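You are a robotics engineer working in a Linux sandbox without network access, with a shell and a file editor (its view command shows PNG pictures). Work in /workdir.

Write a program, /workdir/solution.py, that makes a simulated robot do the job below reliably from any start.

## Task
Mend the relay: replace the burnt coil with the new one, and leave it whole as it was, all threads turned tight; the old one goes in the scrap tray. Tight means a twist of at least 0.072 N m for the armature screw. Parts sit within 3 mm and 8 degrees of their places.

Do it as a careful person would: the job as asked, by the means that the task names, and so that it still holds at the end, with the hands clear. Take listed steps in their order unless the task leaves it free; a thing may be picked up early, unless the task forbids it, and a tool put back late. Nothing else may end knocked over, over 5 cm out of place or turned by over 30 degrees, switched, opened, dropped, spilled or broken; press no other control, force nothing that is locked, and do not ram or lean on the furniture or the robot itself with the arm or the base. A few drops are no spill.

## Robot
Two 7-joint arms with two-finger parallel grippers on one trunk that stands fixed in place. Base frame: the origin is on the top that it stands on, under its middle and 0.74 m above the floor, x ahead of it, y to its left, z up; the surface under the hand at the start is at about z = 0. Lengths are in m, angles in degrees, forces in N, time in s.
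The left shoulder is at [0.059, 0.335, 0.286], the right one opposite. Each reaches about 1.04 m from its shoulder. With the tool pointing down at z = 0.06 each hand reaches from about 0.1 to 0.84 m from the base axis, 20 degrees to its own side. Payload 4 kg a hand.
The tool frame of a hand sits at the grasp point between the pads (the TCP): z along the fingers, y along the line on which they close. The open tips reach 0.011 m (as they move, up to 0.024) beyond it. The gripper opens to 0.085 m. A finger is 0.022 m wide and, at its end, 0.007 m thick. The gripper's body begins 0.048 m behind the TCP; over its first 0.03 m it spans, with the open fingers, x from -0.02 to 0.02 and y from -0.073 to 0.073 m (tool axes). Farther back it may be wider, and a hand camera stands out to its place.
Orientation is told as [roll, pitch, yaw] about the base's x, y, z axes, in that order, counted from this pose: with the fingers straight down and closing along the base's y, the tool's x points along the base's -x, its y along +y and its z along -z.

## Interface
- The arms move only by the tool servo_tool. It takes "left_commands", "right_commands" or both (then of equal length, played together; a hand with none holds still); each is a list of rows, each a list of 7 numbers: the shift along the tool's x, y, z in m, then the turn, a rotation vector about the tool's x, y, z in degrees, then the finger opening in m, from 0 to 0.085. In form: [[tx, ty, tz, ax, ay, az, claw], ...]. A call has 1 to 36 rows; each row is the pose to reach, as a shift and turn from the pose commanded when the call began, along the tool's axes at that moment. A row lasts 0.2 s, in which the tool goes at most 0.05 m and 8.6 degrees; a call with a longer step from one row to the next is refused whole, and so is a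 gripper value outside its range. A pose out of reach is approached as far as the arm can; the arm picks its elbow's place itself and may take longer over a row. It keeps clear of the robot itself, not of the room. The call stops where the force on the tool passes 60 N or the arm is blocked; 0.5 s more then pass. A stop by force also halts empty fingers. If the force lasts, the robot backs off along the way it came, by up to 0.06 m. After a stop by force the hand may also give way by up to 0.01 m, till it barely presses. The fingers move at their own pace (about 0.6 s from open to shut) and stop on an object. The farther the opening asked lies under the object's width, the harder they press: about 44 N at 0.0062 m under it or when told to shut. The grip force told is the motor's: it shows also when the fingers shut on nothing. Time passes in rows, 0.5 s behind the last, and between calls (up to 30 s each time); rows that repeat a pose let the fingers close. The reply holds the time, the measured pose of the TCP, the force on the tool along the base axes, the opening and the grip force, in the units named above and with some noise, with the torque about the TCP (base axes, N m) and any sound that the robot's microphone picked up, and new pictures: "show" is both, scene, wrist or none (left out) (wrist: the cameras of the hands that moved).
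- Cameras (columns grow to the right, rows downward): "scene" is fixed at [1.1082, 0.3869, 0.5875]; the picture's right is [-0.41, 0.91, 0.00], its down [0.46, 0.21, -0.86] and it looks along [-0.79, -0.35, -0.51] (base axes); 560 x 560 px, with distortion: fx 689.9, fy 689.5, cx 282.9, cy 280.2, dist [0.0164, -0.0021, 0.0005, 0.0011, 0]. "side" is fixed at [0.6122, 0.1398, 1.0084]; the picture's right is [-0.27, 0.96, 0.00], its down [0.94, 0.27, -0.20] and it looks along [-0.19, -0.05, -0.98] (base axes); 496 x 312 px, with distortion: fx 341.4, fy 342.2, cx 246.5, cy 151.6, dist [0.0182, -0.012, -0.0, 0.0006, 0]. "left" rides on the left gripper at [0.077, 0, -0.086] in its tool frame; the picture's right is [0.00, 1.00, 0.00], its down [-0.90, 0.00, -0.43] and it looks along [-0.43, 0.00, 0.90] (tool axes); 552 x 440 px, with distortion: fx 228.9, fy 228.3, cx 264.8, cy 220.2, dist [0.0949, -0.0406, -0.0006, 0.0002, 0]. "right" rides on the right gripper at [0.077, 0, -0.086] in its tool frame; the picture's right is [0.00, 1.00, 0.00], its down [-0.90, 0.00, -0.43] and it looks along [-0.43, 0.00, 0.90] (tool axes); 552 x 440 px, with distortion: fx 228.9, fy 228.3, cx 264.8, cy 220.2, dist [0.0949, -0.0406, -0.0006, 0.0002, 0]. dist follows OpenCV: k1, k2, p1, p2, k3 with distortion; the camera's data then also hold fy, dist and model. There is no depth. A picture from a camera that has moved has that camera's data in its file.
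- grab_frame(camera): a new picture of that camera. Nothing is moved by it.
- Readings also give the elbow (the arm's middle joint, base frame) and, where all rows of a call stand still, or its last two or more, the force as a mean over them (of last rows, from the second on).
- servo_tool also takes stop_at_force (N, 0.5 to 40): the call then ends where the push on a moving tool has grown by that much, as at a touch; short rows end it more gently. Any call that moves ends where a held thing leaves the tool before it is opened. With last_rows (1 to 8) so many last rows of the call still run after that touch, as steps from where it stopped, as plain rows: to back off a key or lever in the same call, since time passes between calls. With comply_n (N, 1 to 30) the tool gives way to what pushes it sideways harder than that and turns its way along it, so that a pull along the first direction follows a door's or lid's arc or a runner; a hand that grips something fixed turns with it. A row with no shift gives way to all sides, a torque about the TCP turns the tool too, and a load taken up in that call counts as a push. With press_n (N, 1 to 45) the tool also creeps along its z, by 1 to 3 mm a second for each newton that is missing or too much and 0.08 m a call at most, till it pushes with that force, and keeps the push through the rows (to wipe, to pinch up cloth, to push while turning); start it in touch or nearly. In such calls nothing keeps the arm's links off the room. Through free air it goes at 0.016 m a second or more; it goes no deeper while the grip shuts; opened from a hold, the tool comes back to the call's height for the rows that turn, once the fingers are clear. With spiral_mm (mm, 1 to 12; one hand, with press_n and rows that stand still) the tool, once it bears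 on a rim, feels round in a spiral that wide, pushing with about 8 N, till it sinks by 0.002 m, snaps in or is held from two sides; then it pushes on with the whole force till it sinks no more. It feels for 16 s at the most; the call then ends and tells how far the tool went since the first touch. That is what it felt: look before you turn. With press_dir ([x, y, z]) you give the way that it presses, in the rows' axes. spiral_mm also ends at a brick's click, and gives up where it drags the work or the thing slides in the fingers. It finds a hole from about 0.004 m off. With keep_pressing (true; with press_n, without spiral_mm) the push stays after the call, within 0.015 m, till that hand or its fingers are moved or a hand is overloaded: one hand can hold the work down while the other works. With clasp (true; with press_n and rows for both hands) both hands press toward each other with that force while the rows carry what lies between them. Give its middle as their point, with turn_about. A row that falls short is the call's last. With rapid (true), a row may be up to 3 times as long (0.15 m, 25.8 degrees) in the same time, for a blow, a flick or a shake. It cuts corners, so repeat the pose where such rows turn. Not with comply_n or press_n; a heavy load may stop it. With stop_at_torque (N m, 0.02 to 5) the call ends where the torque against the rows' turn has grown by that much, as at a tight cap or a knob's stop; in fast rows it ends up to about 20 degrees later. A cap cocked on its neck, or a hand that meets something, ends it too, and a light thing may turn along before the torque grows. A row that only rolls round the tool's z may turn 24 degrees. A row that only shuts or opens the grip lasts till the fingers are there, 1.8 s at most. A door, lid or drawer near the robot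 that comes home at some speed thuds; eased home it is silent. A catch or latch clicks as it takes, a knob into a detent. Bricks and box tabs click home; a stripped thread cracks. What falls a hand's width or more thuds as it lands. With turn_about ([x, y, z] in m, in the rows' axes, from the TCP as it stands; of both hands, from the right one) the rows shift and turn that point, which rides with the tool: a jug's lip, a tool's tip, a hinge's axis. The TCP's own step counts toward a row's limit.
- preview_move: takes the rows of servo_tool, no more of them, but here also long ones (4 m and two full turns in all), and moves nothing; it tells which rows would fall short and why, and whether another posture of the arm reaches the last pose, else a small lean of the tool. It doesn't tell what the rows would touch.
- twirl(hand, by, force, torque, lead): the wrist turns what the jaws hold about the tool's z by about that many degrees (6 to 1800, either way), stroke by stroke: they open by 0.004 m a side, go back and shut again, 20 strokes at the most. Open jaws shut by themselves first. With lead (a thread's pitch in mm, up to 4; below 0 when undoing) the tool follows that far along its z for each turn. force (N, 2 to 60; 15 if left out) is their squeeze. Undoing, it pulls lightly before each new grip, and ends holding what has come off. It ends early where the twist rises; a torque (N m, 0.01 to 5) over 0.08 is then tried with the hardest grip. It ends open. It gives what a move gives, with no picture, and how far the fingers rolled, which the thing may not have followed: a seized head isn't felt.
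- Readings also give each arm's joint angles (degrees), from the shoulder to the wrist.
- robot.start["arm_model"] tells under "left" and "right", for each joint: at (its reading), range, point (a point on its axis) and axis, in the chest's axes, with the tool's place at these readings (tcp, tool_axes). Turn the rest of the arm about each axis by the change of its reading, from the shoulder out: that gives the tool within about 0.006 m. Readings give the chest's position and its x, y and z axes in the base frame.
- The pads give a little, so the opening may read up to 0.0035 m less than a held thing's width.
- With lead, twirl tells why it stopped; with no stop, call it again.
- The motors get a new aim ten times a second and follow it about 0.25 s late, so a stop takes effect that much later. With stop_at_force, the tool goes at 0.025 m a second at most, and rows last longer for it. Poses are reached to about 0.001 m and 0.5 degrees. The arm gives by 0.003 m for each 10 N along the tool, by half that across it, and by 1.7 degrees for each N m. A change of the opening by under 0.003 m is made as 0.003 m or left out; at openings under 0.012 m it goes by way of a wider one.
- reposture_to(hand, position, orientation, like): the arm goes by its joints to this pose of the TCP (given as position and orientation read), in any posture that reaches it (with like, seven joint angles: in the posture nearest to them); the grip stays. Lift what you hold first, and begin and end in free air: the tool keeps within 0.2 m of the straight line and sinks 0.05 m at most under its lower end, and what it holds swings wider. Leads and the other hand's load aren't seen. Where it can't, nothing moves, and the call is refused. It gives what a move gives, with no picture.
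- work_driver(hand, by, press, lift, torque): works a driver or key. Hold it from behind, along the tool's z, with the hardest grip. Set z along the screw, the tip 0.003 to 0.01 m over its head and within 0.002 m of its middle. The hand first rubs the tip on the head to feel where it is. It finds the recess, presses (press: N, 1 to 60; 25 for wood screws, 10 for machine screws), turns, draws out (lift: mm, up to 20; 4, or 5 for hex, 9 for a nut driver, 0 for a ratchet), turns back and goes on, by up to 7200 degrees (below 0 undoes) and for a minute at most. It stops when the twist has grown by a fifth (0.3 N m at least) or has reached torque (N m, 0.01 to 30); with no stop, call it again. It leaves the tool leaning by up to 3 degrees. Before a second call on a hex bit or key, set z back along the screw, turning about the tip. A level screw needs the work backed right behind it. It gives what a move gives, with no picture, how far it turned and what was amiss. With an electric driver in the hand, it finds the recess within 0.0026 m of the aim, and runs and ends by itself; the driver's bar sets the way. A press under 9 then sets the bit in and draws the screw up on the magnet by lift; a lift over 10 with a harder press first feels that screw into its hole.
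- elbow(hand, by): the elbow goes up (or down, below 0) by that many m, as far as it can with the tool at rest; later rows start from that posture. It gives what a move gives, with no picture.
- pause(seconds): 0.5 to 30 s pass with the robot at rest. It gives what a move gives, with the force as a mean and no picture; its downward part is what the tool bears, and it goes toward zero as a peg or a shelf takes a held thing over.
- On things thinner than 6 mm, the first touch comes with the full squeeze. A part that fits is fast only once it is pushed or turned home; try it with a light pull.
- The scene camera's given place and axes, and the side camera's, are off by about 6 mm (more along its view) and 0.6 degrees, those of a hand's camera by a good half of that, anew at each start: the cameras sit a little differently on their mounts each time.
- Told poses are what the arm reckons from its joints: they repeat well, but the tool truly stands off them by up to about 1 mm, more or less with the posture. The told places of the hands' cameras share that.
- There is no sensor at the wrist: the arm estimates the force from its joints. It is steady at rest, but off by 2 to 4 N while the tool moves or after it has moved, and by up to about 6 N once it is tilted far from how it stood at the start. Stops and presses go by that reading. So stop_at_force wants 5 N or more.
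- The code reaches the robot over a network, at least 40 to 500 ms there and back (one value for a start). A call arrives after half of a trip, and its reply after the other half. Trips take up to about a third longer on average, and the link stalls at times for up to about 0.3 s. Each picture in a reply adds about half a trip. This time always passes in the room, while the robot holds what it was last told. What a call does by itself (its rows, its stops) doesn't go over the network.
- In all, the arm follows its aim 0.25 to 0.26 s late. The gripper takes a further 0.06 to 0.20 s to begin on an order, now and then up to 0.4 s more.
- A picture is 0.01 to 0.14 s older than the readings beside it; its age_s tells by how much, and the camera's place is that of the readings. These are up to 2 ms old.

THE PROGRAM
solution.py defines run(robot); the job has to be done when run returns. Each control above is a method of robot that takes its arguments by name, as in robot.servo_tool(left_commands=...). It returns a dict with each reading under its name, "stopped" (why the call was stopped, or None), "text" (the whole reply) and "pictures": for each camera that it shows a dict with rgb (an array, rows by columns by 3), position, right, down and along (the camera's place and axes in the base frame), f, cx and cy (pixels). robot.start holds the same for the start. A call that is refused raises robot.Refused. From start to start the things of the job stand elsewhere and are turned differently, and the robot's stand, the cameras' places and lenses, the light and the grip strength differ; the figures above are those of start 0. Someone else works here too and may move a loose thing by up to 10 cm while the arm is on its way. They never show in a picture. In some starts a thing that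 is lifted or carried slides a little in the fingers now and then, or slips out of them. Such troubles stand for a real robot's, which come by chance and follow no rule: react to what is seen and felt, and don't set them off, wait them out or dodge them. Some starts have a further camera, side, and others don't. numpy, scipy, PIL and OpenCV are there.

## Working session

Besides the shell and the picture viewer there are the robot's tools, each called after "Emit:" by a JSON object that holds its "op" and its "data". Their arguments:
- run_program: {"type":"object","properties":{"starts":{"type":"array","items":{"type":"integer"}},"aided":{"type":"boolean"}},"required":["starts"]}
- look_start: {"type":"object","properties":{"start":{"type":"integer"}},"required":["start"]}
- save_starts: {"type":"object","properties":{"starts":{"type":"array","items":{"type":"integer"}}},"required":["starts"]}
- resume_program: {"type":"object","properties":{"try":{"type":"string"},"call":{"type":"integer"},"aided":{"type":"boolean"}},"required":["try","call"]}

Start 0 reads:
time_s: 0.0
left_position: [0.4151, 0.198, 0.3481]
left_orientation: [0.1, 0.0, -0.3]
left_wrist_force: [-0.3, 0.4, -0.2]
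left_wrist_torque: [-0.07, -0.03, 0.02]
left_gripper_width: 0.0851
left_finger_force: 0.0
left_joint angles: [-9.6, 12.3, -37.6, 87.7, 7.7, 82.6, 152.0]
left_elbow: [0.1439, 0.3512, 0.6979]
right_position: [0.3539, -0.1277, 0.379]
right_orientation: [0.0, 0.0, 0.0]
right_wrist_force: [-0.1, 0.7, -0.2]
right_wrist_torque: [-0.09, 0.03, 0.03]
right_gripper_width: 0.0851
right_finger_force: 0.0
right_joint angles: [9.2, 7.4, -29.1, 86.3, 3.6, 87.2, 141.7]
right_elbow: [0.1119, -0.3279, 0.7029]
chest position: [-0.0, 0.0, 0.286]
chest axes: [[1.0, 0.0, 0.0], [0.0, 1.0, 0.0], [0.0, 0.0, 1.0]]
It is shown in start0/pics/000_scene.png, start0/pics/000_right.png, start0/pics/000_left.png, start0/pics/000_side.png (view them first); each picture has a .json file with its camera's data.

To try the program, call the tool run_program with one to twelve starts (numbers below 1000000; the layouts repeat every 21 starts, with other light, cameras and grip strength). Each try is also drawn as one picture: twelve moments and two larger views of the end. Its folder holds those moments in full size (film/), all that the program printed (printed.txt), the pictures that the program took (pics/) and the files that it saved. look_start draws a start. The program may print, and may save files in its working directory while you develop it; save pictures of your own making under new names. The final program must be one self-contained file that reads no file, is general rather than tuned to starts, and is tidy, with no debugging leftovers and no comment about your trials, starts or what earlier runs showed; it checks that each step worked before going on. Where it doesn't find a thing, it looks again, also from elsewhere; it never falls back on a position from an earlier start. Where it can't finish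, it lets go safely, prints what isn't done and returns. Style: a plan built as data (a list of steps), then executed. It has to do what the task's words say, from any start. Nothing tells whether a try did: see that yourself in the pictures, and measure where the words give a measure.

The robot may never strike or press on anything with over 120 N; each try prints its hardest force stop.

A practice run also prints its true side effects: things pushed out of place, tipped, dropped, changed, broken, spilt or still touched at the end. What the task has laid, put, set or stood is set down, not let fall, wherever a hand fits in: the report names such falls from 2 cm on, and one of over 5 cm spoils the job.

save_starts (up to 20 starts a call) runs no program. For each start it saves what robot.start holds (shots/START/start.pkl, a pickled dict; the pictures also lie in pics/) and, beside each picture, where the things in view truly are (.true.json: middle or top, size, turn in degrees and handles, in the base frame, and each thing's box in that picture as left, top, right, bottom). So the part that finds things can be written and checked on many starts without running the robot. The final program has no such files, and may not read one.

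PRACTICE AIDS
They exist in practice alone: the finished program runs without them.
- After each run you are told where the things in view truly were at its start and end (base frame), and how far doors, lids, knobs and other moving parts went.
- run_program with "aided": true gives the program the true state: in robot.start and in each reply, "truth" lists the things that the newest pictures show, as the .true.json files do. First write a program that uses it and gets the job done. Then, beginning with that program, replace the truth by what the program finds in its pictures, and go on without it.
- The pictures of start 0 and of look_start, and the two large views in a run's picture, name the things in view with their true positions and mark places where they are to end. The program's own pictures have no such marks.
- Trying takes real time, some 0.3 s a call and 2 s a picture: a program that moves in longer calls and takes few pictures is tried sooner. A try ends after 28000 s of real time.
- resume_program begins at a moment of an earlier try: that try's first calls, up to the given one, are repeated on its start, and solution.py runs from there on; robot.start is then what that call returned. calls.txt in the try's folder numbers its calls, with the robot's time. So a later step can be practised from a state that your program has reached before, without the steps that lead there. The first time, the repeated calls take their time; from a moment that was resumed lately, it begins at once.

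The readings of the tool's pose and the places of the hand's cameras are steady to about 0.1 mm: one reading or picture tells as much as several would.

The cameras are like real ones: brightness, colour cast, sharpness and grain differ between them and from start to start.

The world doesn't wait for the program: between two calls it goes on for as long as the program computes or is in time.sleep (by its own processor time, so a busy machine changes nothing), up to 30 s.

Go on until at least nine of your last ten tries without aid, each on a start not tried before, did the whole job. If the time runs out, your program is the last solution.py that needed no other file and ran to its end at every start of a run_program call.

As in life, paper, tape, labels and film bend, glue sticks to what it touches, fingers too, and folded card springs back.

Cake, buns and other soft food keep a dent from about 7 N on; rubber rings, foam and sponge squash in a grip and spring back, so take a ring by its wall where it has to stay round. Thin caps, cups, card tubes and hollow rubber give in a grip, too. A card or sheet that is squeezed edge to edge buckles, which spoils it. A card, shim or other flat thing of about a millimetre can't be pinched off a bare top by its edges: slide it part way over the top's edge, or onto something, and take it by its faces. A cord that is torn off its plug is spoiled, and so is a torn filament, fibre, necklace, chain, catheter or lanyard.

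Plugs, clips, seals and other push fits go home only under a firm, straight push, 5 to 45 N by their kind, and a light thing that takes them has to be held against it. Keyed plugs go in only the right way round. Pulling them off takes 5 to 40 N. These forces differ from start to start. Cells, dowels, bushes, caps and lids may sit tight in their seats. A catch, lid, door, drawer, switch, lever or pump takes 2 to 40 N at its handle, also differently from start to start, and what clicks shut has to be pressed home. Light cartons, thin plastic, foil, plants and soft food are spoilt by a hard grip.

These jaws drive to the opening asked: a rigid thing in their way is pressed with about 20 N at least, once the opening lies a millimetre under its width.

```bash
cd /workdir; ls -laR . | head -50; cat start0/pics/*.json; nproc; free -g; python3 -V; pip list 2>/dev/null
```

```text
.:
total 16
drwxr-xr-x  4 agent agent 4096 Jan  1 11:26 .
drwxr-xr-x 22 root  root  4096 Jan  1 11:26 ..
drwxr-xr-x  2 agent agent 4096 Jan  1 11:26 pics
drwxr-xr-x  3 agent agent 4096 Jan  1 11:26 start0

./pics:
total 8
drwxr-xr-x 2 agent agent 4096 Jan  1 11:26 .
drwxr-xr-x 4 agent agent 4096 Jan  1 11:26 ..

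./start0:
total 12
drwxr-xr-x 3 agent agent 4096 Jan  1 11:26 .
drwxr-xr-x 4 agent agent 4096 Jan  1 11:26 ..
drwxr-xr-x 2 agent agent 4096 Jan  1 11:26 pics

./start0/pics:
total 1304
drwxr-xr-x 2 agent agent   4096 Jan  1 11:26 .
drwxr-xr-x 3 agent agent   4096 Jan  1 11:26 ..
-rw-r--r-- 1 agent agent    271 Jan  1  1970 000_left.json
-rw-r--r-- 1 agent agent 349453 Jan  1  1970 000_left.png
-rw-r--r-- 1 agent agent    276 Jan  1  1970 000_right.json
-rw-r--r-- 1 agent agent 325305 Jan  1  1970 000_right.png
-rw-r--r-- 1 agent agent    275 Jan  1  1970 000_scene.json
-rw-r--r-- 1 agent agent 428367 Jan  1  1970 000_scene.png
-rw-r--r-- 1 agent agent    272 Jan  1  1970 000_side.json
-rw-r--r-- 1 agent agent 197109 Jan  1  1970 000_side.png
{"position": [0.3378, 0.1989, 0.434], "right": [0.0058, 1.0, 0.0027], "down": [0.9025, -0.0064, 0.4307], "along": [0.4307, -0.0, -0.9025], "f": 228.9, "cx": 264.8, "cy": 220.2, "fy": 228.3, "dist": [0.0949, -0.0406, -0.0006, 0.0002, 0], "model": "radial", "age_s": 0.049}{"position": [0.2782, -0.1279, 0.4646], "right": [0.0016, 1.0, 0.0006], "down": [0.9028, -0.0018, 0.4299], "along": [0.4299, -0.0002, -0.9028], "f": 228.9, "cx": 264.8, "cy": 220.2, "fy": 228.3, "dist": [0.0949, -0.0406, -0.0006, 0.0002, 0], "model": "radial", "age_s": 0.039}{"position": [1.1082, 0.3869, 0.5875], "right": [-0.4118, 0.9113, 0.0], "down": [0.4618, 0.2087, -0.8621], "along": [-0.7856, -0.355, -0.5068], "f": 689.9, "cx": 282.9, "cy": 280.2, "fy": 689.5, "dist": [0.0164, -0.0021, 0.0005, 0.0011, 0], "model": "radial", "age_s": 0.043}{"position": [0.6122, 0.1398, 1.0084], "right": [-0.2715, 0.9624, 0.0], "down": [0.9429, 0.266, -0.2004], "along": [-0.1929, -0.0544, -0.9797], "f": 341.4, "cx": 246.5, "cy": 151.6, "fy": 342.2, "dist": [0.0182, -0.012, -0.0, 0.0006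, 0], "model": "radial", "age_s": 0.049}2
               total        used        free      shared  buff/cache   available
Mem:               3           0           3           0           0           3
Swap:              0           0           0
Python 3.13.15
```

View /workdir/start0/pics/000_scene.png

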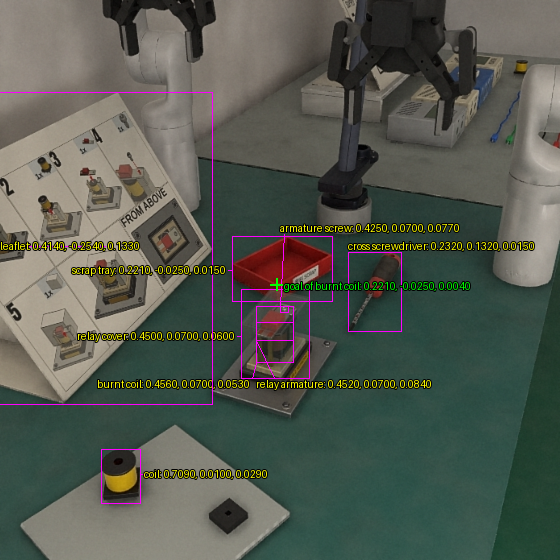

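View /workdir/start0/pics/000_right.png

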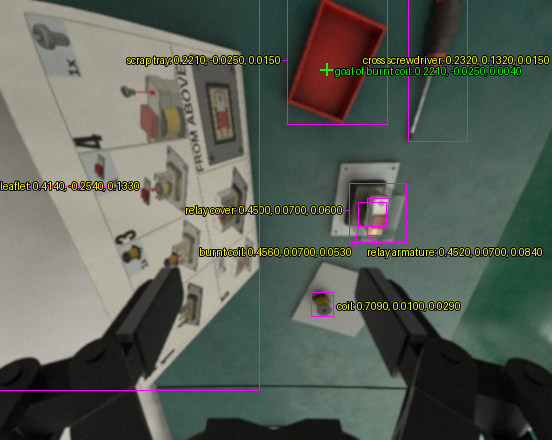

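View /workdir/start0/pics/000_left.png

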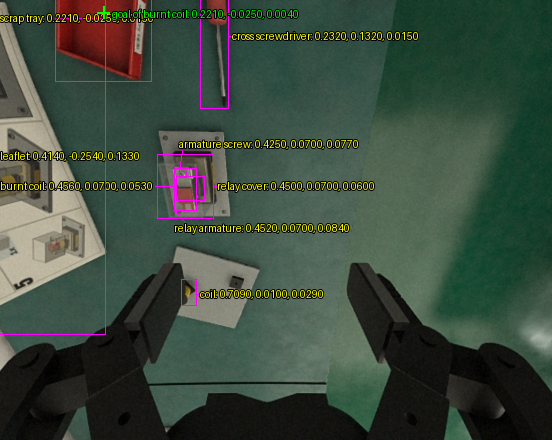

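View /workdir/start0/pics/000_side.png

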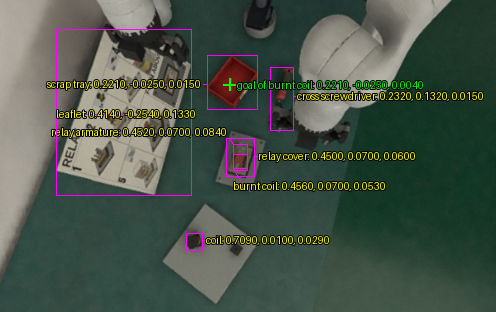

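Emit:
{"op": "save_starts", "data": {"starts": [0,1,2,3,4,5,6,7,8,9,10,11,12,13,14,15,16,17,18,19]}}

```text
shots/0: start.pkl, pics/000_scene.true.json, pics/000_right.true.json, pics/000_left.true.json, pics/000_side.true.json
shots/1: start.pkl, pics/000_scene.true.json, pics/000_right.true.json, pics/000_left.true.json, pics/000_side.true.json
shots/2: start.pkl, pics/000_scene.true.json, pics/000_right.true.json, pics/000_left.true.json, pics/000_side.true.json
shots/3: start.pkl, pics/000_scene.true.json, pics/000_right.true.json, pics/000_left.true.json, pics/000_side.true.json
shots/4: start.pkl, pics/000_scene.true.json, pics/000_right.true.json, pics/000_left.true.json, pics/000_side.true.json
shots/5: start.pkl, pics/000_scene.true.json, pics/000_right.true.json, pics/000_left.true.json, pics/000_side.true.json
shots/6: start.pkl, pics/000_scene.true.json, pics/000_right.true.json, pics/000_left.true.json, pics/000_side.true.json
shots/7: start.pkl, pics/000_scene.true.json, pics/000_right.true.json, pics/000_left.true.json, pics/000_side.true.json
shots/8: start.pkl, pics/000_scene.true.json, pics/000_right.true.json, pics/000_left.true.json, pics/000_side.true.json
shots/9: start.pkl, pics/000_scene.true.json, pics/000_right.true.json, pics/000_left.true.json, pics/000_side.true.json
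shots/10: start.pkl, pics/000_scene.true.json, pics/000_right.true.json, pics/000_left.true.json, pics/000_side.true.json
shots/11: start.pkl, pics/000_scene.true.json, pics/000_right.true.json, pics/000_left.true.json, pics/000_side.true.json
shots/12: start.pkl, pics/000_scene.true.json, pics/000_right.true.json, pics/000_left.true.json, pics/000_side.true.json
shots/13: start.pkl, pics/000_scene.true.json, pics/000_right.true.json, pics/000_left.true.json, pics/000_side.true.json
shots/14: start.pkl, pics/000_scene.true.json, pics/000_right.true.json, pics/000_left.true.json, pics/000_side.true.json
shots/15: start.pkl, pics/000_scene.true.json, pics/000_right.true.json, pics/000_left.true.json, pics/000_side.true.json
shots/16: start.pkl, pics/000_scene.true.json, pics/000_right.true.json, pics/000_left.true.json, pics/000_side.true.json
shots/17: start.pkl, pics/000_scene.true.json, pics/000_right.true.json, pics/000_left.true.json, pics/000_side.true.json
shots/18: start.pkl, pics/000_scene.true.json, pics/000_right.true.json, pics/000_left.true.json, pics/000_side.true.json
shots/19: start.pkl, pics/000_scene.true.json, pics/000_right.true.json, pics/000_left.true.json, pics/000_side.true.json
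```

```bash
cd /workdir; ls -R shots/0 shots/1; cat shots/0/pics/000_scene.true.json; python3 -c "
import pickle
d=pickle.load(open('shots/0/start.pkl','rb'))
for k,v in d.items():
    if k=='pictures':
        for c,p in v.items(): print(c,{a:(b if a!='rgb' else b.shape) for a,b in p.items()})
    else: print(k,':',v)
"
```

```text
shots/0:
pics
start.pkl

shots/0/pics:
000_left.json
000_left.png
000_left.true.json
000_right.json
000_right.png
000_right.true.json
000_scene.json
000_scene.png
000_scene.true.json
000_side.json
000_side.png
000_side.true.json

shots/1:
pics
start.pkl

shots/1/pics:
000_left.json
000_left.png
000_left.true.json
000_right.json
000_right.png
000_right.true.json
000_scene.json
000_scene.png
000_scene.true.json
000_side.json
000_side.png
000_side.true.json
{"time_s": 0.0, "things": [{"name": "coil", "centre": [0.709, 0.01, 0.029], "size": [0.036, 0.036, 0.042], "yaw": -149.0, "tilt": 0, "foot_top_z": [0.008, 0.05], "box": [101, 449, 140, 503]}, {"name": "relay armature", "centre": [0.452, 0.07, 0.084], "size": [0.07, 0.022, 0.013], "yaw": -180.0, "tilt": 0, "foot_top_z": [0.077, 0.09], "box": [256, 306, 293, 340]}, {"name": "armature screw", "centre": [0.425, 0.07, 0.077], "size": [0.009, 0.009, 0.013], "yaw": -180.0, "tilt": 0, "foot_top_z": [0.071, 0.084], "box": [280, 306, 288, 312]}, {"name": "relay cover", "centre": [0.45, 0.07, 0.06], "size": [0.087, 0.055, 0.072], "yaw": -180.0, "tilt": 0, "foot_top_z": [0.024, 0.096], "box": [241, 289, 309, 378]}, {"name": "burnt coil", "centre": [0.456, 0.07, 0.053], "size": [0.036, 0.036, 0.042], "yaw": -180.0, "tilt": 0, "foot_top_z": [0.032, 0.074], "box": [256, 322, 293, 362]}, {"name": "scrap tray", "top": [0.221, -0.025, 0.004], "size": [0.118, 0.088], "yaw": 161.0}, {"name": "leaflet", "centre":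 [0.414, -0.254, 0.133], "size": [0.42, 0.193, 0.265], "yaw": -177.0, "tilt": 0, "foot_top_z": [0.0, 0.265], "box": [-1, 92, 212, 404]}, {"name": "cross screwdriver", "centre": [0.232, 0.132, 0.015], "size": [0.204, 0.034, 0.031], "yaw": 0.0, "tilt": 0, "foot_top_z": [0.0, 0.031], "handles": [[0.176, 0.132, 0.015]], "box": [348, 252, 401, 331]}, {"name": "scrap tray", "centre": [0.221, -0.025, 0.015], "size": [0.13, 0.1, 0.03], "yaw": 161.0, "tilt": 0, "foot_top_z": [0.0, 0.03], "box": [232, 236, 332, 301]}]}stopped : None
text : time_s: 0.0
left_position: [0.4151, 0.198, 0.3481]
left_orientation: [0.1, 0.0, -0.3]
left_wrist_force: [-0.3, 0.4, -0.2]
left_wrist_torque: [-0.07, -0.03, 0.02]
left_gripper_width: 0.0851
left_finger_force: 0.0
left_joint angles: [-9.6, 12.3, -37.6, 87.7, 7.7, 82.6, 152.0]
left_elbow: [0.1439, 0.3512, 0.6979]
right_position: [0.3539, -0.1277, 0.379]
right_orientation: [0.0, 0.0, 0.0]
right_wrist_force: [-0.1, 0.7, -0.2]
right_wrist_torque: [-0.09, 0.03, 0.03]
right_gripper_width: 0.0851
right_finger_force: 0.0
right_joint angles: [9.2, 7.4, -29.1, 86.3, 3.6, 87.2, 141.7]
right_elbow: [0.1119, -0.3279, 0.7029]
chest position: [-0.0, 0.0, 0.286]
chest axes: [[1.0, 0.0, 0.0], [0.0, 1.0, 0.0], [0.0, 0.0, 1.0]]
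time_s : 0.0
left_position : [0.4151, 0.198, 0.3481]
left_orientation : [0.1, 0.0, -0.3]
left_wrist_force : [-0.3, 0.4, -0.2]
left_wrist_torque : [-0.07, -0.03, 0.02]
left_gripper_width : 0.0851
left_finger_force : 0.0
left_joint angles : [-9.6, 12.3, -37.6, 87.7, 7.7, 82.6, 152.0]
left_elbow : [0.1439, 0.3512, 0.6979]
right_position : [0.3539, -0.1277, 0.379]
right_orientation : [0.0, 0.0, 0.0]
right_wrist_force : [-0.1, 0.7, -0.2]
right_wrist_torque : [-0.09, 0.03, 0.03]
right_gripper_width : 0.0851
right_finger_force : 0.0
right_joint angles : [9.2, 7.4, -29.1, 86.3, 3.6, 87.2, 141.7]
right_elbow : [0.1119, -0.3279, 0.7029]
chest position : [-0.0, 0.0, 0.286]
chest axes : [[1.0, 0.0, 0.0], [0.0, 1.0, 0.0], [0.0, 0.0, 1.0]]
scene {'position': array([1.1082, 0.3869, 0.5875]), 'right': array([-0.4118,  0.9113,  0.    ]), 'down': array([ 0.4618,  0.2087, -0.8621]), 'along': array([-0.7856, -0.355 , -0.5068]), 'f': 689.9, 'cx': 282.9, 'cy': 280.2, 'fy': 689.5, 'dist': array([ 0.0164, -0.0021,  0.0005,  0.0011,  0.    ]), 'model': 'radial', 'age_s': 0.043, 'rgb': (560, 560, 3)}
right {'position': array([ 0.2782, -0.1279,  0.4646]), 'right': array([1.6e-03, 1.0e+00, 6.0e-04]), 'down': array([ 0.9028, -0.0018,  0.4299]), 'along': array([ 4.299e-01, -2.000e-04, -9.028e-01]), 'f': 228.9, 'cx': 264.8, 'cy': 220.2, 'fy': 228.3, 'dist': array([ 0.0949, -0.0406, -0.0006,  0.0002,  0.    ]), 'model': 'radial', 'age_s': 0.039, 'rgb': (440, 552, 3)}
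left {'position': array([0.3378, 0.1989, 0.434 ]), 'right': array([0.0058, 1.    , 0.0027]), 'down': array([ 0.9025, -0.0064,  0.4307]), 'along': array([ 0.4307, -0.    , -0.9025]), 'f': 228.9, 'cx': 264.8, 'cy': 220.2, 'fy': 228.3, 'dist': array([ 0.0949, -0.0406, -0.0006,  0.0002,  0.    ]), 'model': 'radial', 'age_s': 0.049, 'rgb': (440, 552, 3)}
side {'position': array([0.6122, 0.1398, 1.0084]), 'right': array([-0.2715,  0.9624,  0.    ]), 'down': array([ 0.9429,  0.266 , -0.2004]), 'along': array([-0.1929, -0.0544, -0.9797]), 'f': 341.4, 'cx': 246.5, 'cy': 151.6, 'fy': 342.2, 'dist': array([ 0.0182, -0.012 , -0.    ,  0.0006,  0.    ]), 'model': 'radial', 'age_s': 0.049, 'rgb': (312, 496, 3)}
arm_model : {'left': {'at': [-9.63, 12.34, -37.59, 87.7, 7.68, 82.56, 151.96], 'range': [[-175.0, 175.0], [-126.0, 126.0], [-175.0, 175.0], [2.0, 145.0], [-175.0, 175.0], [-117.0, 117.0], [-175.0, 175.0]], 'point': [[0.06, 0.33, -0.1283], [0.0591, 0.3353, 0.0], [0.1024, 0.3491, 0.2056], [0.1438, 0.351, 0.4119], [0.3229, 0.2474, 0.3856], [0.4153, 0.1975, 0.3718], [0.4153, 0.1977, 0.2044]], 'axis': [[0.0, 0.0, -1.0], [-0.1673, 0.9859, 0.0], [0.2107, 0.0358, 0.9769], [0.4549, 0.881, -0.1304], [0.873, -0.47, -0.1301], [0.4743, 0.8804, 0.0022], [0.0005, 0.0023, -1.0]], 'slides': [False, False, False, False, False, False, False], 'tcp': [0.4153, 0.198, 0.0623], 'tool_axes': [[-1.0, 0.0048, -0.0005], [0.0048, 1.0, 0.0023], [0.0005, 0.0023, -1.0]]}, 'right': {'at': [9.25, 7.45, -29.09, 86.31, 3.58, 87.19, 141.67], 'range': [[-175.0, 175.0], [-126.0, 126.0], [-175.0, 175.0], [2.0, 145.0], [-175.0, 175.0], [-117.0, 117.0], [-175.0, 175.0]], 'point': [[0.06, -0.33, -0.1283], [0.0609, -0.3353, 0.0], [0.0888, -0.3372, 0.2086], [0.1118, -0.3278, 0.4176], [0.2712, -0.1938, 0.4078], [0.3541, -0.1281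, 0.4026], [0.3539, -0.1279, 0.2351]], 'axis': [[0.0, 0.0, 1.0], [-0.1607, 0.987, 0.0], [-0.128, -0.0208, -0.9916], [-0.6162, 0.7851, 0.063], [-0.7838, -0.6191, 0.0492], [-0.6198, 0.7847, 0.0007], [0.0005, -0.0004, 1.0]], 'slides': [False, False, False, False, False, False, False], 'tcp': [0.3539, -0.1278, 0.0931], 'tool_axes': [[-1.0, 0.0005, 0.0005], [0.0005, 1.0, 0.0004], [-0.0005, 0.0004, -1.0]]}}
```

```bash
cd /workdir; cat > montage.py <<'E'
import sys,cv2,numpy as np
def montage(ims,cols,labels=None):
    h=max(i.shape[0] for i in ims); w=max(i.shape[1] for i in ims)
    rows=(len(ims)+cols-1)//cols
    M=np.zeros((rows*h,cols*w,3),np.uint8)
    for k,i in enumerate(ims):
        r,c=divmod(k,cols); M[r*h:r*h+i.shape[0],c*w:c*w+i.shape[1]]=i
        if labels: cv2.putText(M,str(labels[k]),(c*w+4,r*h+18),0,0.6,(0,255,255),2)
    return M
if __name__=='__main__':
    out=sys.argv[1]; cols=int(sys.argv[2]); sc=float(sys.argv[3])
    ims=[cv2.resize(cv2.imread(f),None,fx=sc,fy=sc,interpolation=cv2.INTER_CUBIC if sc>1 else cv2.INTER_AREA) for f in sys.argv[4:]]
    cv2.imwrite(out,montage(ims,cols,[f.split('/')[-1][:-4] for f in sys.argv[4:]]))
E
python3 -c "
import pickle,json,cv2,numpy as np
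from montage import montage
ims=[]
for s in range(20):
    d=pickle.load(open(f'shots/{s}/start.pkl','rb'))
    T={}
    for c in d['pictures']:
        for t in json.load(open(f'shots/{s}/pics/000_{c}.true.json'))['things']:
            if 'centre' in t: T[t['name']]=t
    print(s,list(d['pictures']),d['left_position'],d['right_position'],d['pictures']['scene']['position'],d['pictures']['left']['f'],d['pictures']['left']['rgb'].shape,d['chest position'])
    print('    ',' | '.join(f'{n[:9]} {t[\"centre\"]} {t[\"yaw\"]}' for n,t in sorted(T.items()) if n in ('coil','relay cover','scrap tray','leaflet','cross screwdriver')))
    ims.append(cv2.resize(d['pictures']['scene']['rgb'][:,:,::-1],(400,400),interpolation=cv2.INTER_AREA))
cv2.imwrite('m.png',montage(ims,5,list(range(20))))
"
```

```text
0 ['scene', 'right', 'left', 'side'] [0.4151, 0.198, 0.3481] [0.3539, -0.1277, 0.379] [1.1082 0.3869 0.5875] 228.9 (440, 552, 3) [-0.0, 0.0, 0.286]
     coil [0.709, 0.01, 0.029] -149.0 | cross scr [0.232, 0.132, 0.015] 0.0 | leaflet [0.414, -0.254, 0.133] -177.0 | relay cov [0.45, 0.07, 0.06] -180.0 | scrap tra [0.221, -0.025, 0.015] 161.0
1 ['scene', 'right', 'left', 'side'] [0.4141, 0.1997, 0.3787] [0.3688, -0.0759, 0.3532] [1.1575 0.1831 0.6316] 228.9 (440, 552, 3) [0.0, -0.0, 0.2859]
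     coil [0.71, 0.095, 0.029] 120.0 | cross scr [0.188, 0.196, 0.015] -14.0 | leaflet [0.401, -0.2, 0.133] 170.0 | relay cov [0.5, 0.07, 0.06] 180.0 | scrap tra [0.178, 0.007, 0.015] 171.0
2 ['scene', 'right', 'left', 'side'] [0.4613, 0.2876, 0.3258] [0.4508, -0.0886, 0.2731] [0.9772 0.3232 0.8749] 228.9 (440, 552, 3) [0.0001, 0.0001, 0.2857]
     coil [0.681, 0.166, 0.021] 48.0 | cross scr [0.23, 0.053, 0.015] -6.0 | leaflet [0.59, -0.188, 0.133] -177.0 | relay cov [0.5, 0.07, 0.06] 180.0 | scrap tra [0.242, -0.063, 0.015] -178.0
3 ['scene', 'right', 'left', 'side'] [0.474, 0.2654, 0.3285] [0.442, -0.1271, 0.3197] [-0.1954  0.2186  0.7134] 228.9 (440, 552, 3) [0.0001, -0.0, 0.2859]
     coil [0.825, 0.22, 0.029] -122.0 | cross scr [0.243, 0.083, 0.015] -11.0 | leaflet [0.654, -0.182, 0.133] -161.0 | relay cov [0.55, 0.07, 0.06] 180.0 | scrap tra [0.28, -0.044, 0.015] 174.0
4 ['scene', 'right', 'left', 'side'] [0.3798, 0.2601, 0.3495] [0.3627, -0.0998, 0.3454] [1.1181 0.424  0.8849] 228.9 (440, 552, 3) [-0.0, -0.0001, 0.2857]
     coil [0.864, 0.262, 0.024] 140.0 | cross scr [0.332, 0.174, 0.015] -36.0 | leaflet [0.669, -0.081, 0.133] 176.0 | relay cov [0.55, 0.12, 0.06] 180.0 | scrap tra [0.31, -0.008, 0.015] -167.0
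5 ['scene', 'right', 'left', 'side'] [0.46, 0.2893, 0.3776] [0.3682, -0.0746, 0.3751] [1.1383 0.3372 0.746 ] 228.9 (440, 552, 3) [-0.0001, 0.0001, 0.2858]
     coil [0.692, 0.152, 0.029] 61.0 | leaflet [0.63, -0.154, 0.133] 163.0 | relay cov [0.5, 0.12, 0.06] 180.0 | scrap tra [0.229, -0.014, 0.015] -163.0
6 ['scene', 'right', 'left', 'side'] [0.4813, 0.2528, 0.2905] [0.4432, -0.1204, 0.2764] [-0.0941  0.3137  0.7403] 228.9 (440, 552, 3) [-0.0001, 0.0002, 0.2857]
     coil [0.691, 0.051, 0.021] -112.0 | cross scr [0.314, 0.207, 0.015] 15.0 | leaflet [0.436, -0.235, 0.133] -168.0 | relay cov [0.55, 0.07, 0.06] -180.0 | scrap tra [0.232, 0.01, 0.015] -170.0
7 ['scene', 'right', 'left', 'side'] [0.4357, 0.3251, 0.2851] [0.4325, -0.155, 0.3085] [0.8231 0.5845 0.8986] 228.9 (440, 552, 3) [0.0001, -0.0, 0.2859]
     coil [0.843, 0.182, 0.021] -175.0 | cross scr [0.228, 0.203, 0.015] -25.0 | leaflet [0.46, -0.241, 0.133] -166.0 | relay cov [0.5, 0.07, 0.06] 180.0 | scrap tra [0.329, -0.003, 0.015] 169.0
8 ['scene', 'right', 'left', 'side'] [0.4131, 0.2005, 0.3583] [0.4493, -0.0965, 0.3203] [1.0927 0.5411 0.6779] 228.9 (440, 552, 3) [-0.0, -0.0001, 0.286]
     coil [0.764, 0.204, 0.024] 30.0 | cross scr [0.31, 0.224, 0.015] -34.0 | leaflet [0.572, -0.239, 0.133] -166.0 | relay cov [0.5, 0.07, 0.06] 180.0 | scrap tra [0.238, -0.035, 0.015] 150.0
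9 ['scene', 'right', 'left', 'side'] [0.415, 0.3516, 0.3415] [0.3643, -0.0933, 0.3363] [-0.2723  0.2471  0.7616] 228.9 (440, 552, 3) [0.0, -0.0001, 0.2859]
     coil [0.79, 0.258, 0.021] -97.0 | cross scr [0.167, 0.129, 0.015] -12.0 | leaflet [0.406, -0.237, 0.133] -165.0 | relay cov [0.4, 0.07, 0.06] 180.0 | scrap tra [0.14, 0.002, 0.015] 166.0
10 ['scene', 'right', 'left', 'side'] [0.4595, 0.2898, 0.3237] [0.4291, -0.1652, 0.3274] [0.818  0.4244 0.8208] 228.9 (440, 552, 3) [-0.0, -0.0, 0.2858]
     coil [0.647, -0.001, 0.029] -1.0 | cross scr [0.286, 0.162, 0.015] 32.0 | leaflet [0.494, -0.228, 0.133] 177.0 | relay cov [0.5, 0.07, 0.06] 180.0 | scrap tra [0.195, -0.072, 0.015] 177.0
11 ['scene', 'right', 'left', 'side'] [0.3999, 0.2264, 0.355] [0.374, -0.0423, 0.3177] [1.0783 0.598  0.725 ] 228.9 (440, 552, 3) [-0.0001, 0.0001, 0.2859]
     coil [0.875, 0.126, 0.029] -85.0 | cross scr [0.217, 0.202, 0.015] -14.0 | leaflet [0.475, -0.143, 0.133] -178.0 | relay cov [0.55, 0.12, 0.06] 180.0 | scrap tra [0.369, 0.051, 0.015] 170.0
12 ['scene', 'right', 'left', 'side'] [0.3911, 0.2415, 0.3043] [0.455, -0.0647, 0.2772] [0.8839 0.4647 0.9002] 228.9 (440, 552, 3) [-0.0001, -0.0, 0.2857]
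     coil [0.753, 0.167, 0.029] 152.0 | cross scr [0.201, 0.111, 0.015] 11.0 | leaflet [0.402, -0.194, 0.133] 173.0 | relay cov [0.45, 0.07, 0.06] 180.0 | scrap tra [0.135, 0.002, 0.015] -175.0
13 ['scene', 'right', 'left', 'side'] [0.3815, 0.2555, 0.3626] [0.4436, -0.1208, 0.2889] [0.871  0.3107 0.8359] 228.9 (440, 552, 3) [0.0002, 0.0001, 0.2857]
     coil [0.593, 0.078, 0.024] -111.0 | cross scr [0.314, 0.136, 0.015] 29.0 | leaflet [0.481, -0.242, 0.133] 170.0 | relay cov [0.5, 0.07, 0.06] -180.0 | scrap tra [0.187, -0.031, 0.015] -167.0
14 ['scene', 'right', 'left', 'side'] [0.4027, 0.2202, 0.3745] [0.3669, -0.0818, 0.357] [1.1674 0.6805 0.8197] 228.9 (440, 552, 3) [-0.0001, -0.0001, 0.2858]
     coil [0.624, 0.076, 0.021] 51.0 | cross scr [0.155, 0.167, 0.015] 24.0 | leaflet [0.458, -0.235, 0.133] -175.0 | relay cov [0.5, 0.07, 0.06] 180.0 | scrap tra [0.288, -0.022, 0.015] -164.0
15 ['scene', 'right', 'left', 'side'] [0.3593, 0.2866, 0.3587] [0.4482, -0.1033, 0.3192] [0.9307 0.4703 0.8459] 228.9 (440, 552, 3) [0.0001, 0.0, 0.2858]
     coil [0.794, 0.16, 0.029] -53.0 | cross scr [0.294, 0.24, 0.015] -35.0 | leaflet [0.447, -0.178, 0.133] 176.0 | relay cov [0.5, 0.12, 0.06] 180.0 | scrap tra [0.325, 0.039, 0.015] -172.0
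16 ['scene', 'right', 'left', 'side'] [0.3858, 0.2503, 0.3328] [0.4319, -0.1584, 0.3547] [1.2266 0.5297 0.6408] 228.9 (440, 552, 3) [-0.0002, 0.0001, 0.2859]
     coil [0.926, 0.057, 0.021] -133.0 | cross scr [0.167, 0.162, 0.015] -10.0 | leaflet [0.538, -0.247, 0.133] 176.0 | relay cov [0.5, 0.07, 0.06] 180.0 | scrap tra [0.256, -0.057, 0.015] 175.0
17 ['scene', 'right', 'left', 'side'] [0.3303, 0.1793, 0.3681] [0.4375, -0.1418, 0.3209] [1.0554 0.3691 0.8781] 228.9 (440, 552, 3) [-0.0, -0.0001, 0.2857]
     coil [0.812, 0.11, 0.024] -122.0 | leaflet [0.533, -0.209, 0.133] -178.0 | relay cov [0.4, 0.07, 0.06] -180.0 | scrap tra [0.178, -0.118, 0.015] -178.0
18 ['scene', 'right', 'left', 'side'] [0.4207, 0.1855, 0.3728] [0.4342, -0.1524, 0.2773] [1.1648 0.3474 0.6735] 228.9 (440, 552, 3) [-0.0, 0.0002, 0.2858]
     coil [0.826, 0.061, 0.029] -95.0 | cross scr [0.289, 0.162, 0.015] -17.0 | leaflet [0.45, -0.2, 0.133] 179.0 | relay cov [0.55, 0.07, 0.06] 180.0 | scrap tra [0.219, 0.009, 0.015] 174.0
19 ['scene', 'right', 'left', 'side'] [0.5128, 0.3545, 0.3239] [0.355, -0.1247, 0.3742] [0.9696 0.4111 0.8515] 228.9 (440, 552, 3) [0.0, 0.0001, 0.2858]
     coil [0.813, 0.035, 0.029] 101.0 | leaflet [0.483, -0.224, 0.133] -179.0 | relay cov [0.5, 0.07, 0.06] 180.0 | scrap tra [0.254, 0.007, 0.015] -172.0
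```

View /workdir/m.png

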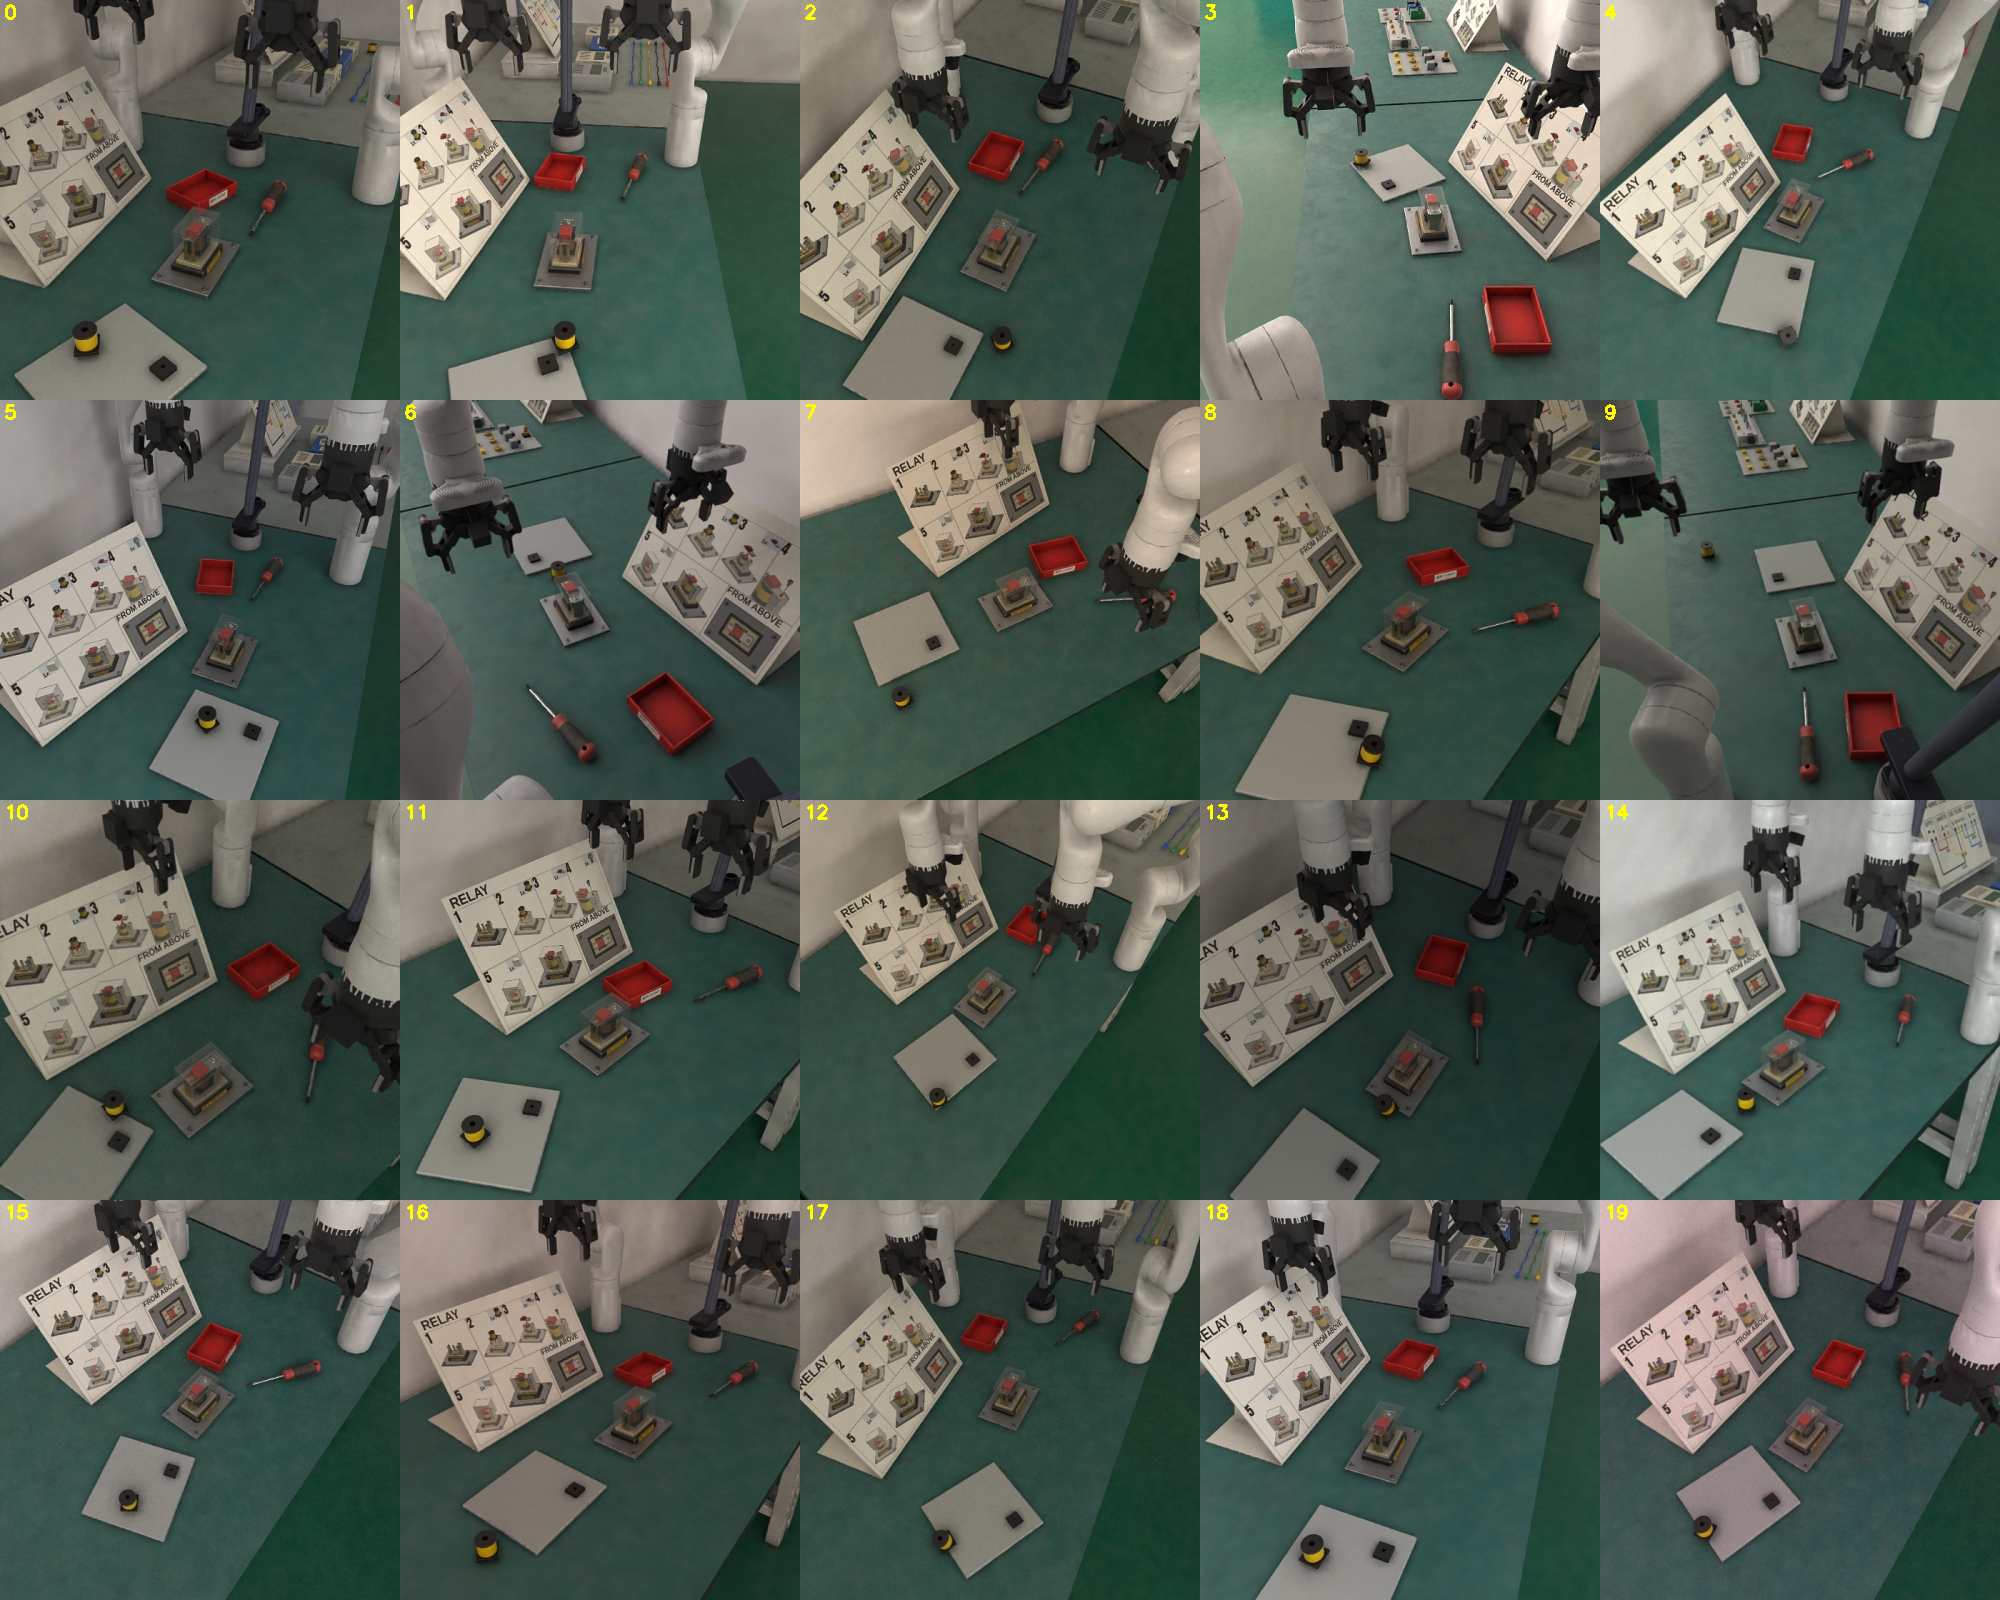

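```bash
cd /workdir; python3 -c "
import pickle,json,cv2,numpy as np
from montage import montage
def g(s,c,box,k):
    d=pickle.load(open(f'shots/{s}/start.pkl','rb'))
    im=d['pictures'][c]['rgb'][:,:,::-1]
    x0,y0,x1,y1=box
    return cv2.resize(im[y0:y1,x0:x1],None,fx=k,fy=k,interpolation=cv2.INTER_CUBIC)
cv2.imwrite('m.png',montage([g(10,'scene',(0,90,320,400),3),g(5,'scene',(0,160,320,480),3),g(10,'scene',(200,320,370,490),5.6),g(18,'scene',(180,260,330,410),6)],2))
for s in (4,8,13,17,12,19,1,10):
    for t in json.load(open(f'shots/{s}/pics/000_scene.true.json'))['things']:
        if t['name']=='coil': print(s,t)
"
```

```text
4 {'name': 'coil', 'centre': [0.864, 0.262, 0.024], 'size': [0.036, 0.036, 0.042], 'yaw': 140.0, 'tilt': 16, 'foot_top_z': [-0.001, 0.05], 'box': [247, 455, 277, 487]}
8 {'name': 'coil', 'centre': [0.764, 0.204, 0.024], 'size': [0.036, 0.036, 0.042], 'yaw': 30.0, 'tilt': 16, 'foot_top_z': [-0.001, 0.05], 'box': [218, 468, 259, 516]}
13 {'name': 'coil', 'centre': [0.593, 0.078, 0.024], 'size': [0.036, 0.036, 0.042], 'yaw': -111.0, 'tilt': 16, 'foot_top_z': [-0.001, 0.05], 'box': [244, 411, 280, 449]}
17 {'name': 'coil', 'centre': [0.812, 0.11, 0.024], 'size': [0.036, 0.036, 0.042], 'yaw': -122.0, 'tilt': 16, 'foot_top_z': [-0.001, 0.05], 'box': [185, 461, 220, 496]}
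12 {'name': 'coil', 'centre': [0.753, 0.167, 0.029], 'size': [0.036, 0.036, 0.042], 'yaw': 152.0, 'tilt': 0, 'foot_top_z': [0.008, 0.05], 'box': [181, 403, 207, 433]}
19 {'name': 'coil', 'centre': [0.813, 0.035, 0.029], 'size': [0.036, 0.036, 0.042], 'yaw': 101.0, 'tilt': 0, 'foot_top_z': [0.008, 0.05], 'box': [130, 441, 164, 479]}
1 {'name': 'coil', 'centre': [0.71, 0.095, 0.029], 'size': [0.036, 0.036, 0.042], 'yaw': 120.0, 'tilt': 0, 'foot_top_z': [0.008, 0.05], 'box': [212, 449, 252, 499]}
10 {'name': 'coil', 'centre': [0.647, -0.001, 0.029], 'size': [0.036, 0.036, 0.042], 'yaw': -1.0, 'tilt': 0, 'foot_top_z': [0.008, 0.05], 'box': [141, 406, 181, 450]}
```

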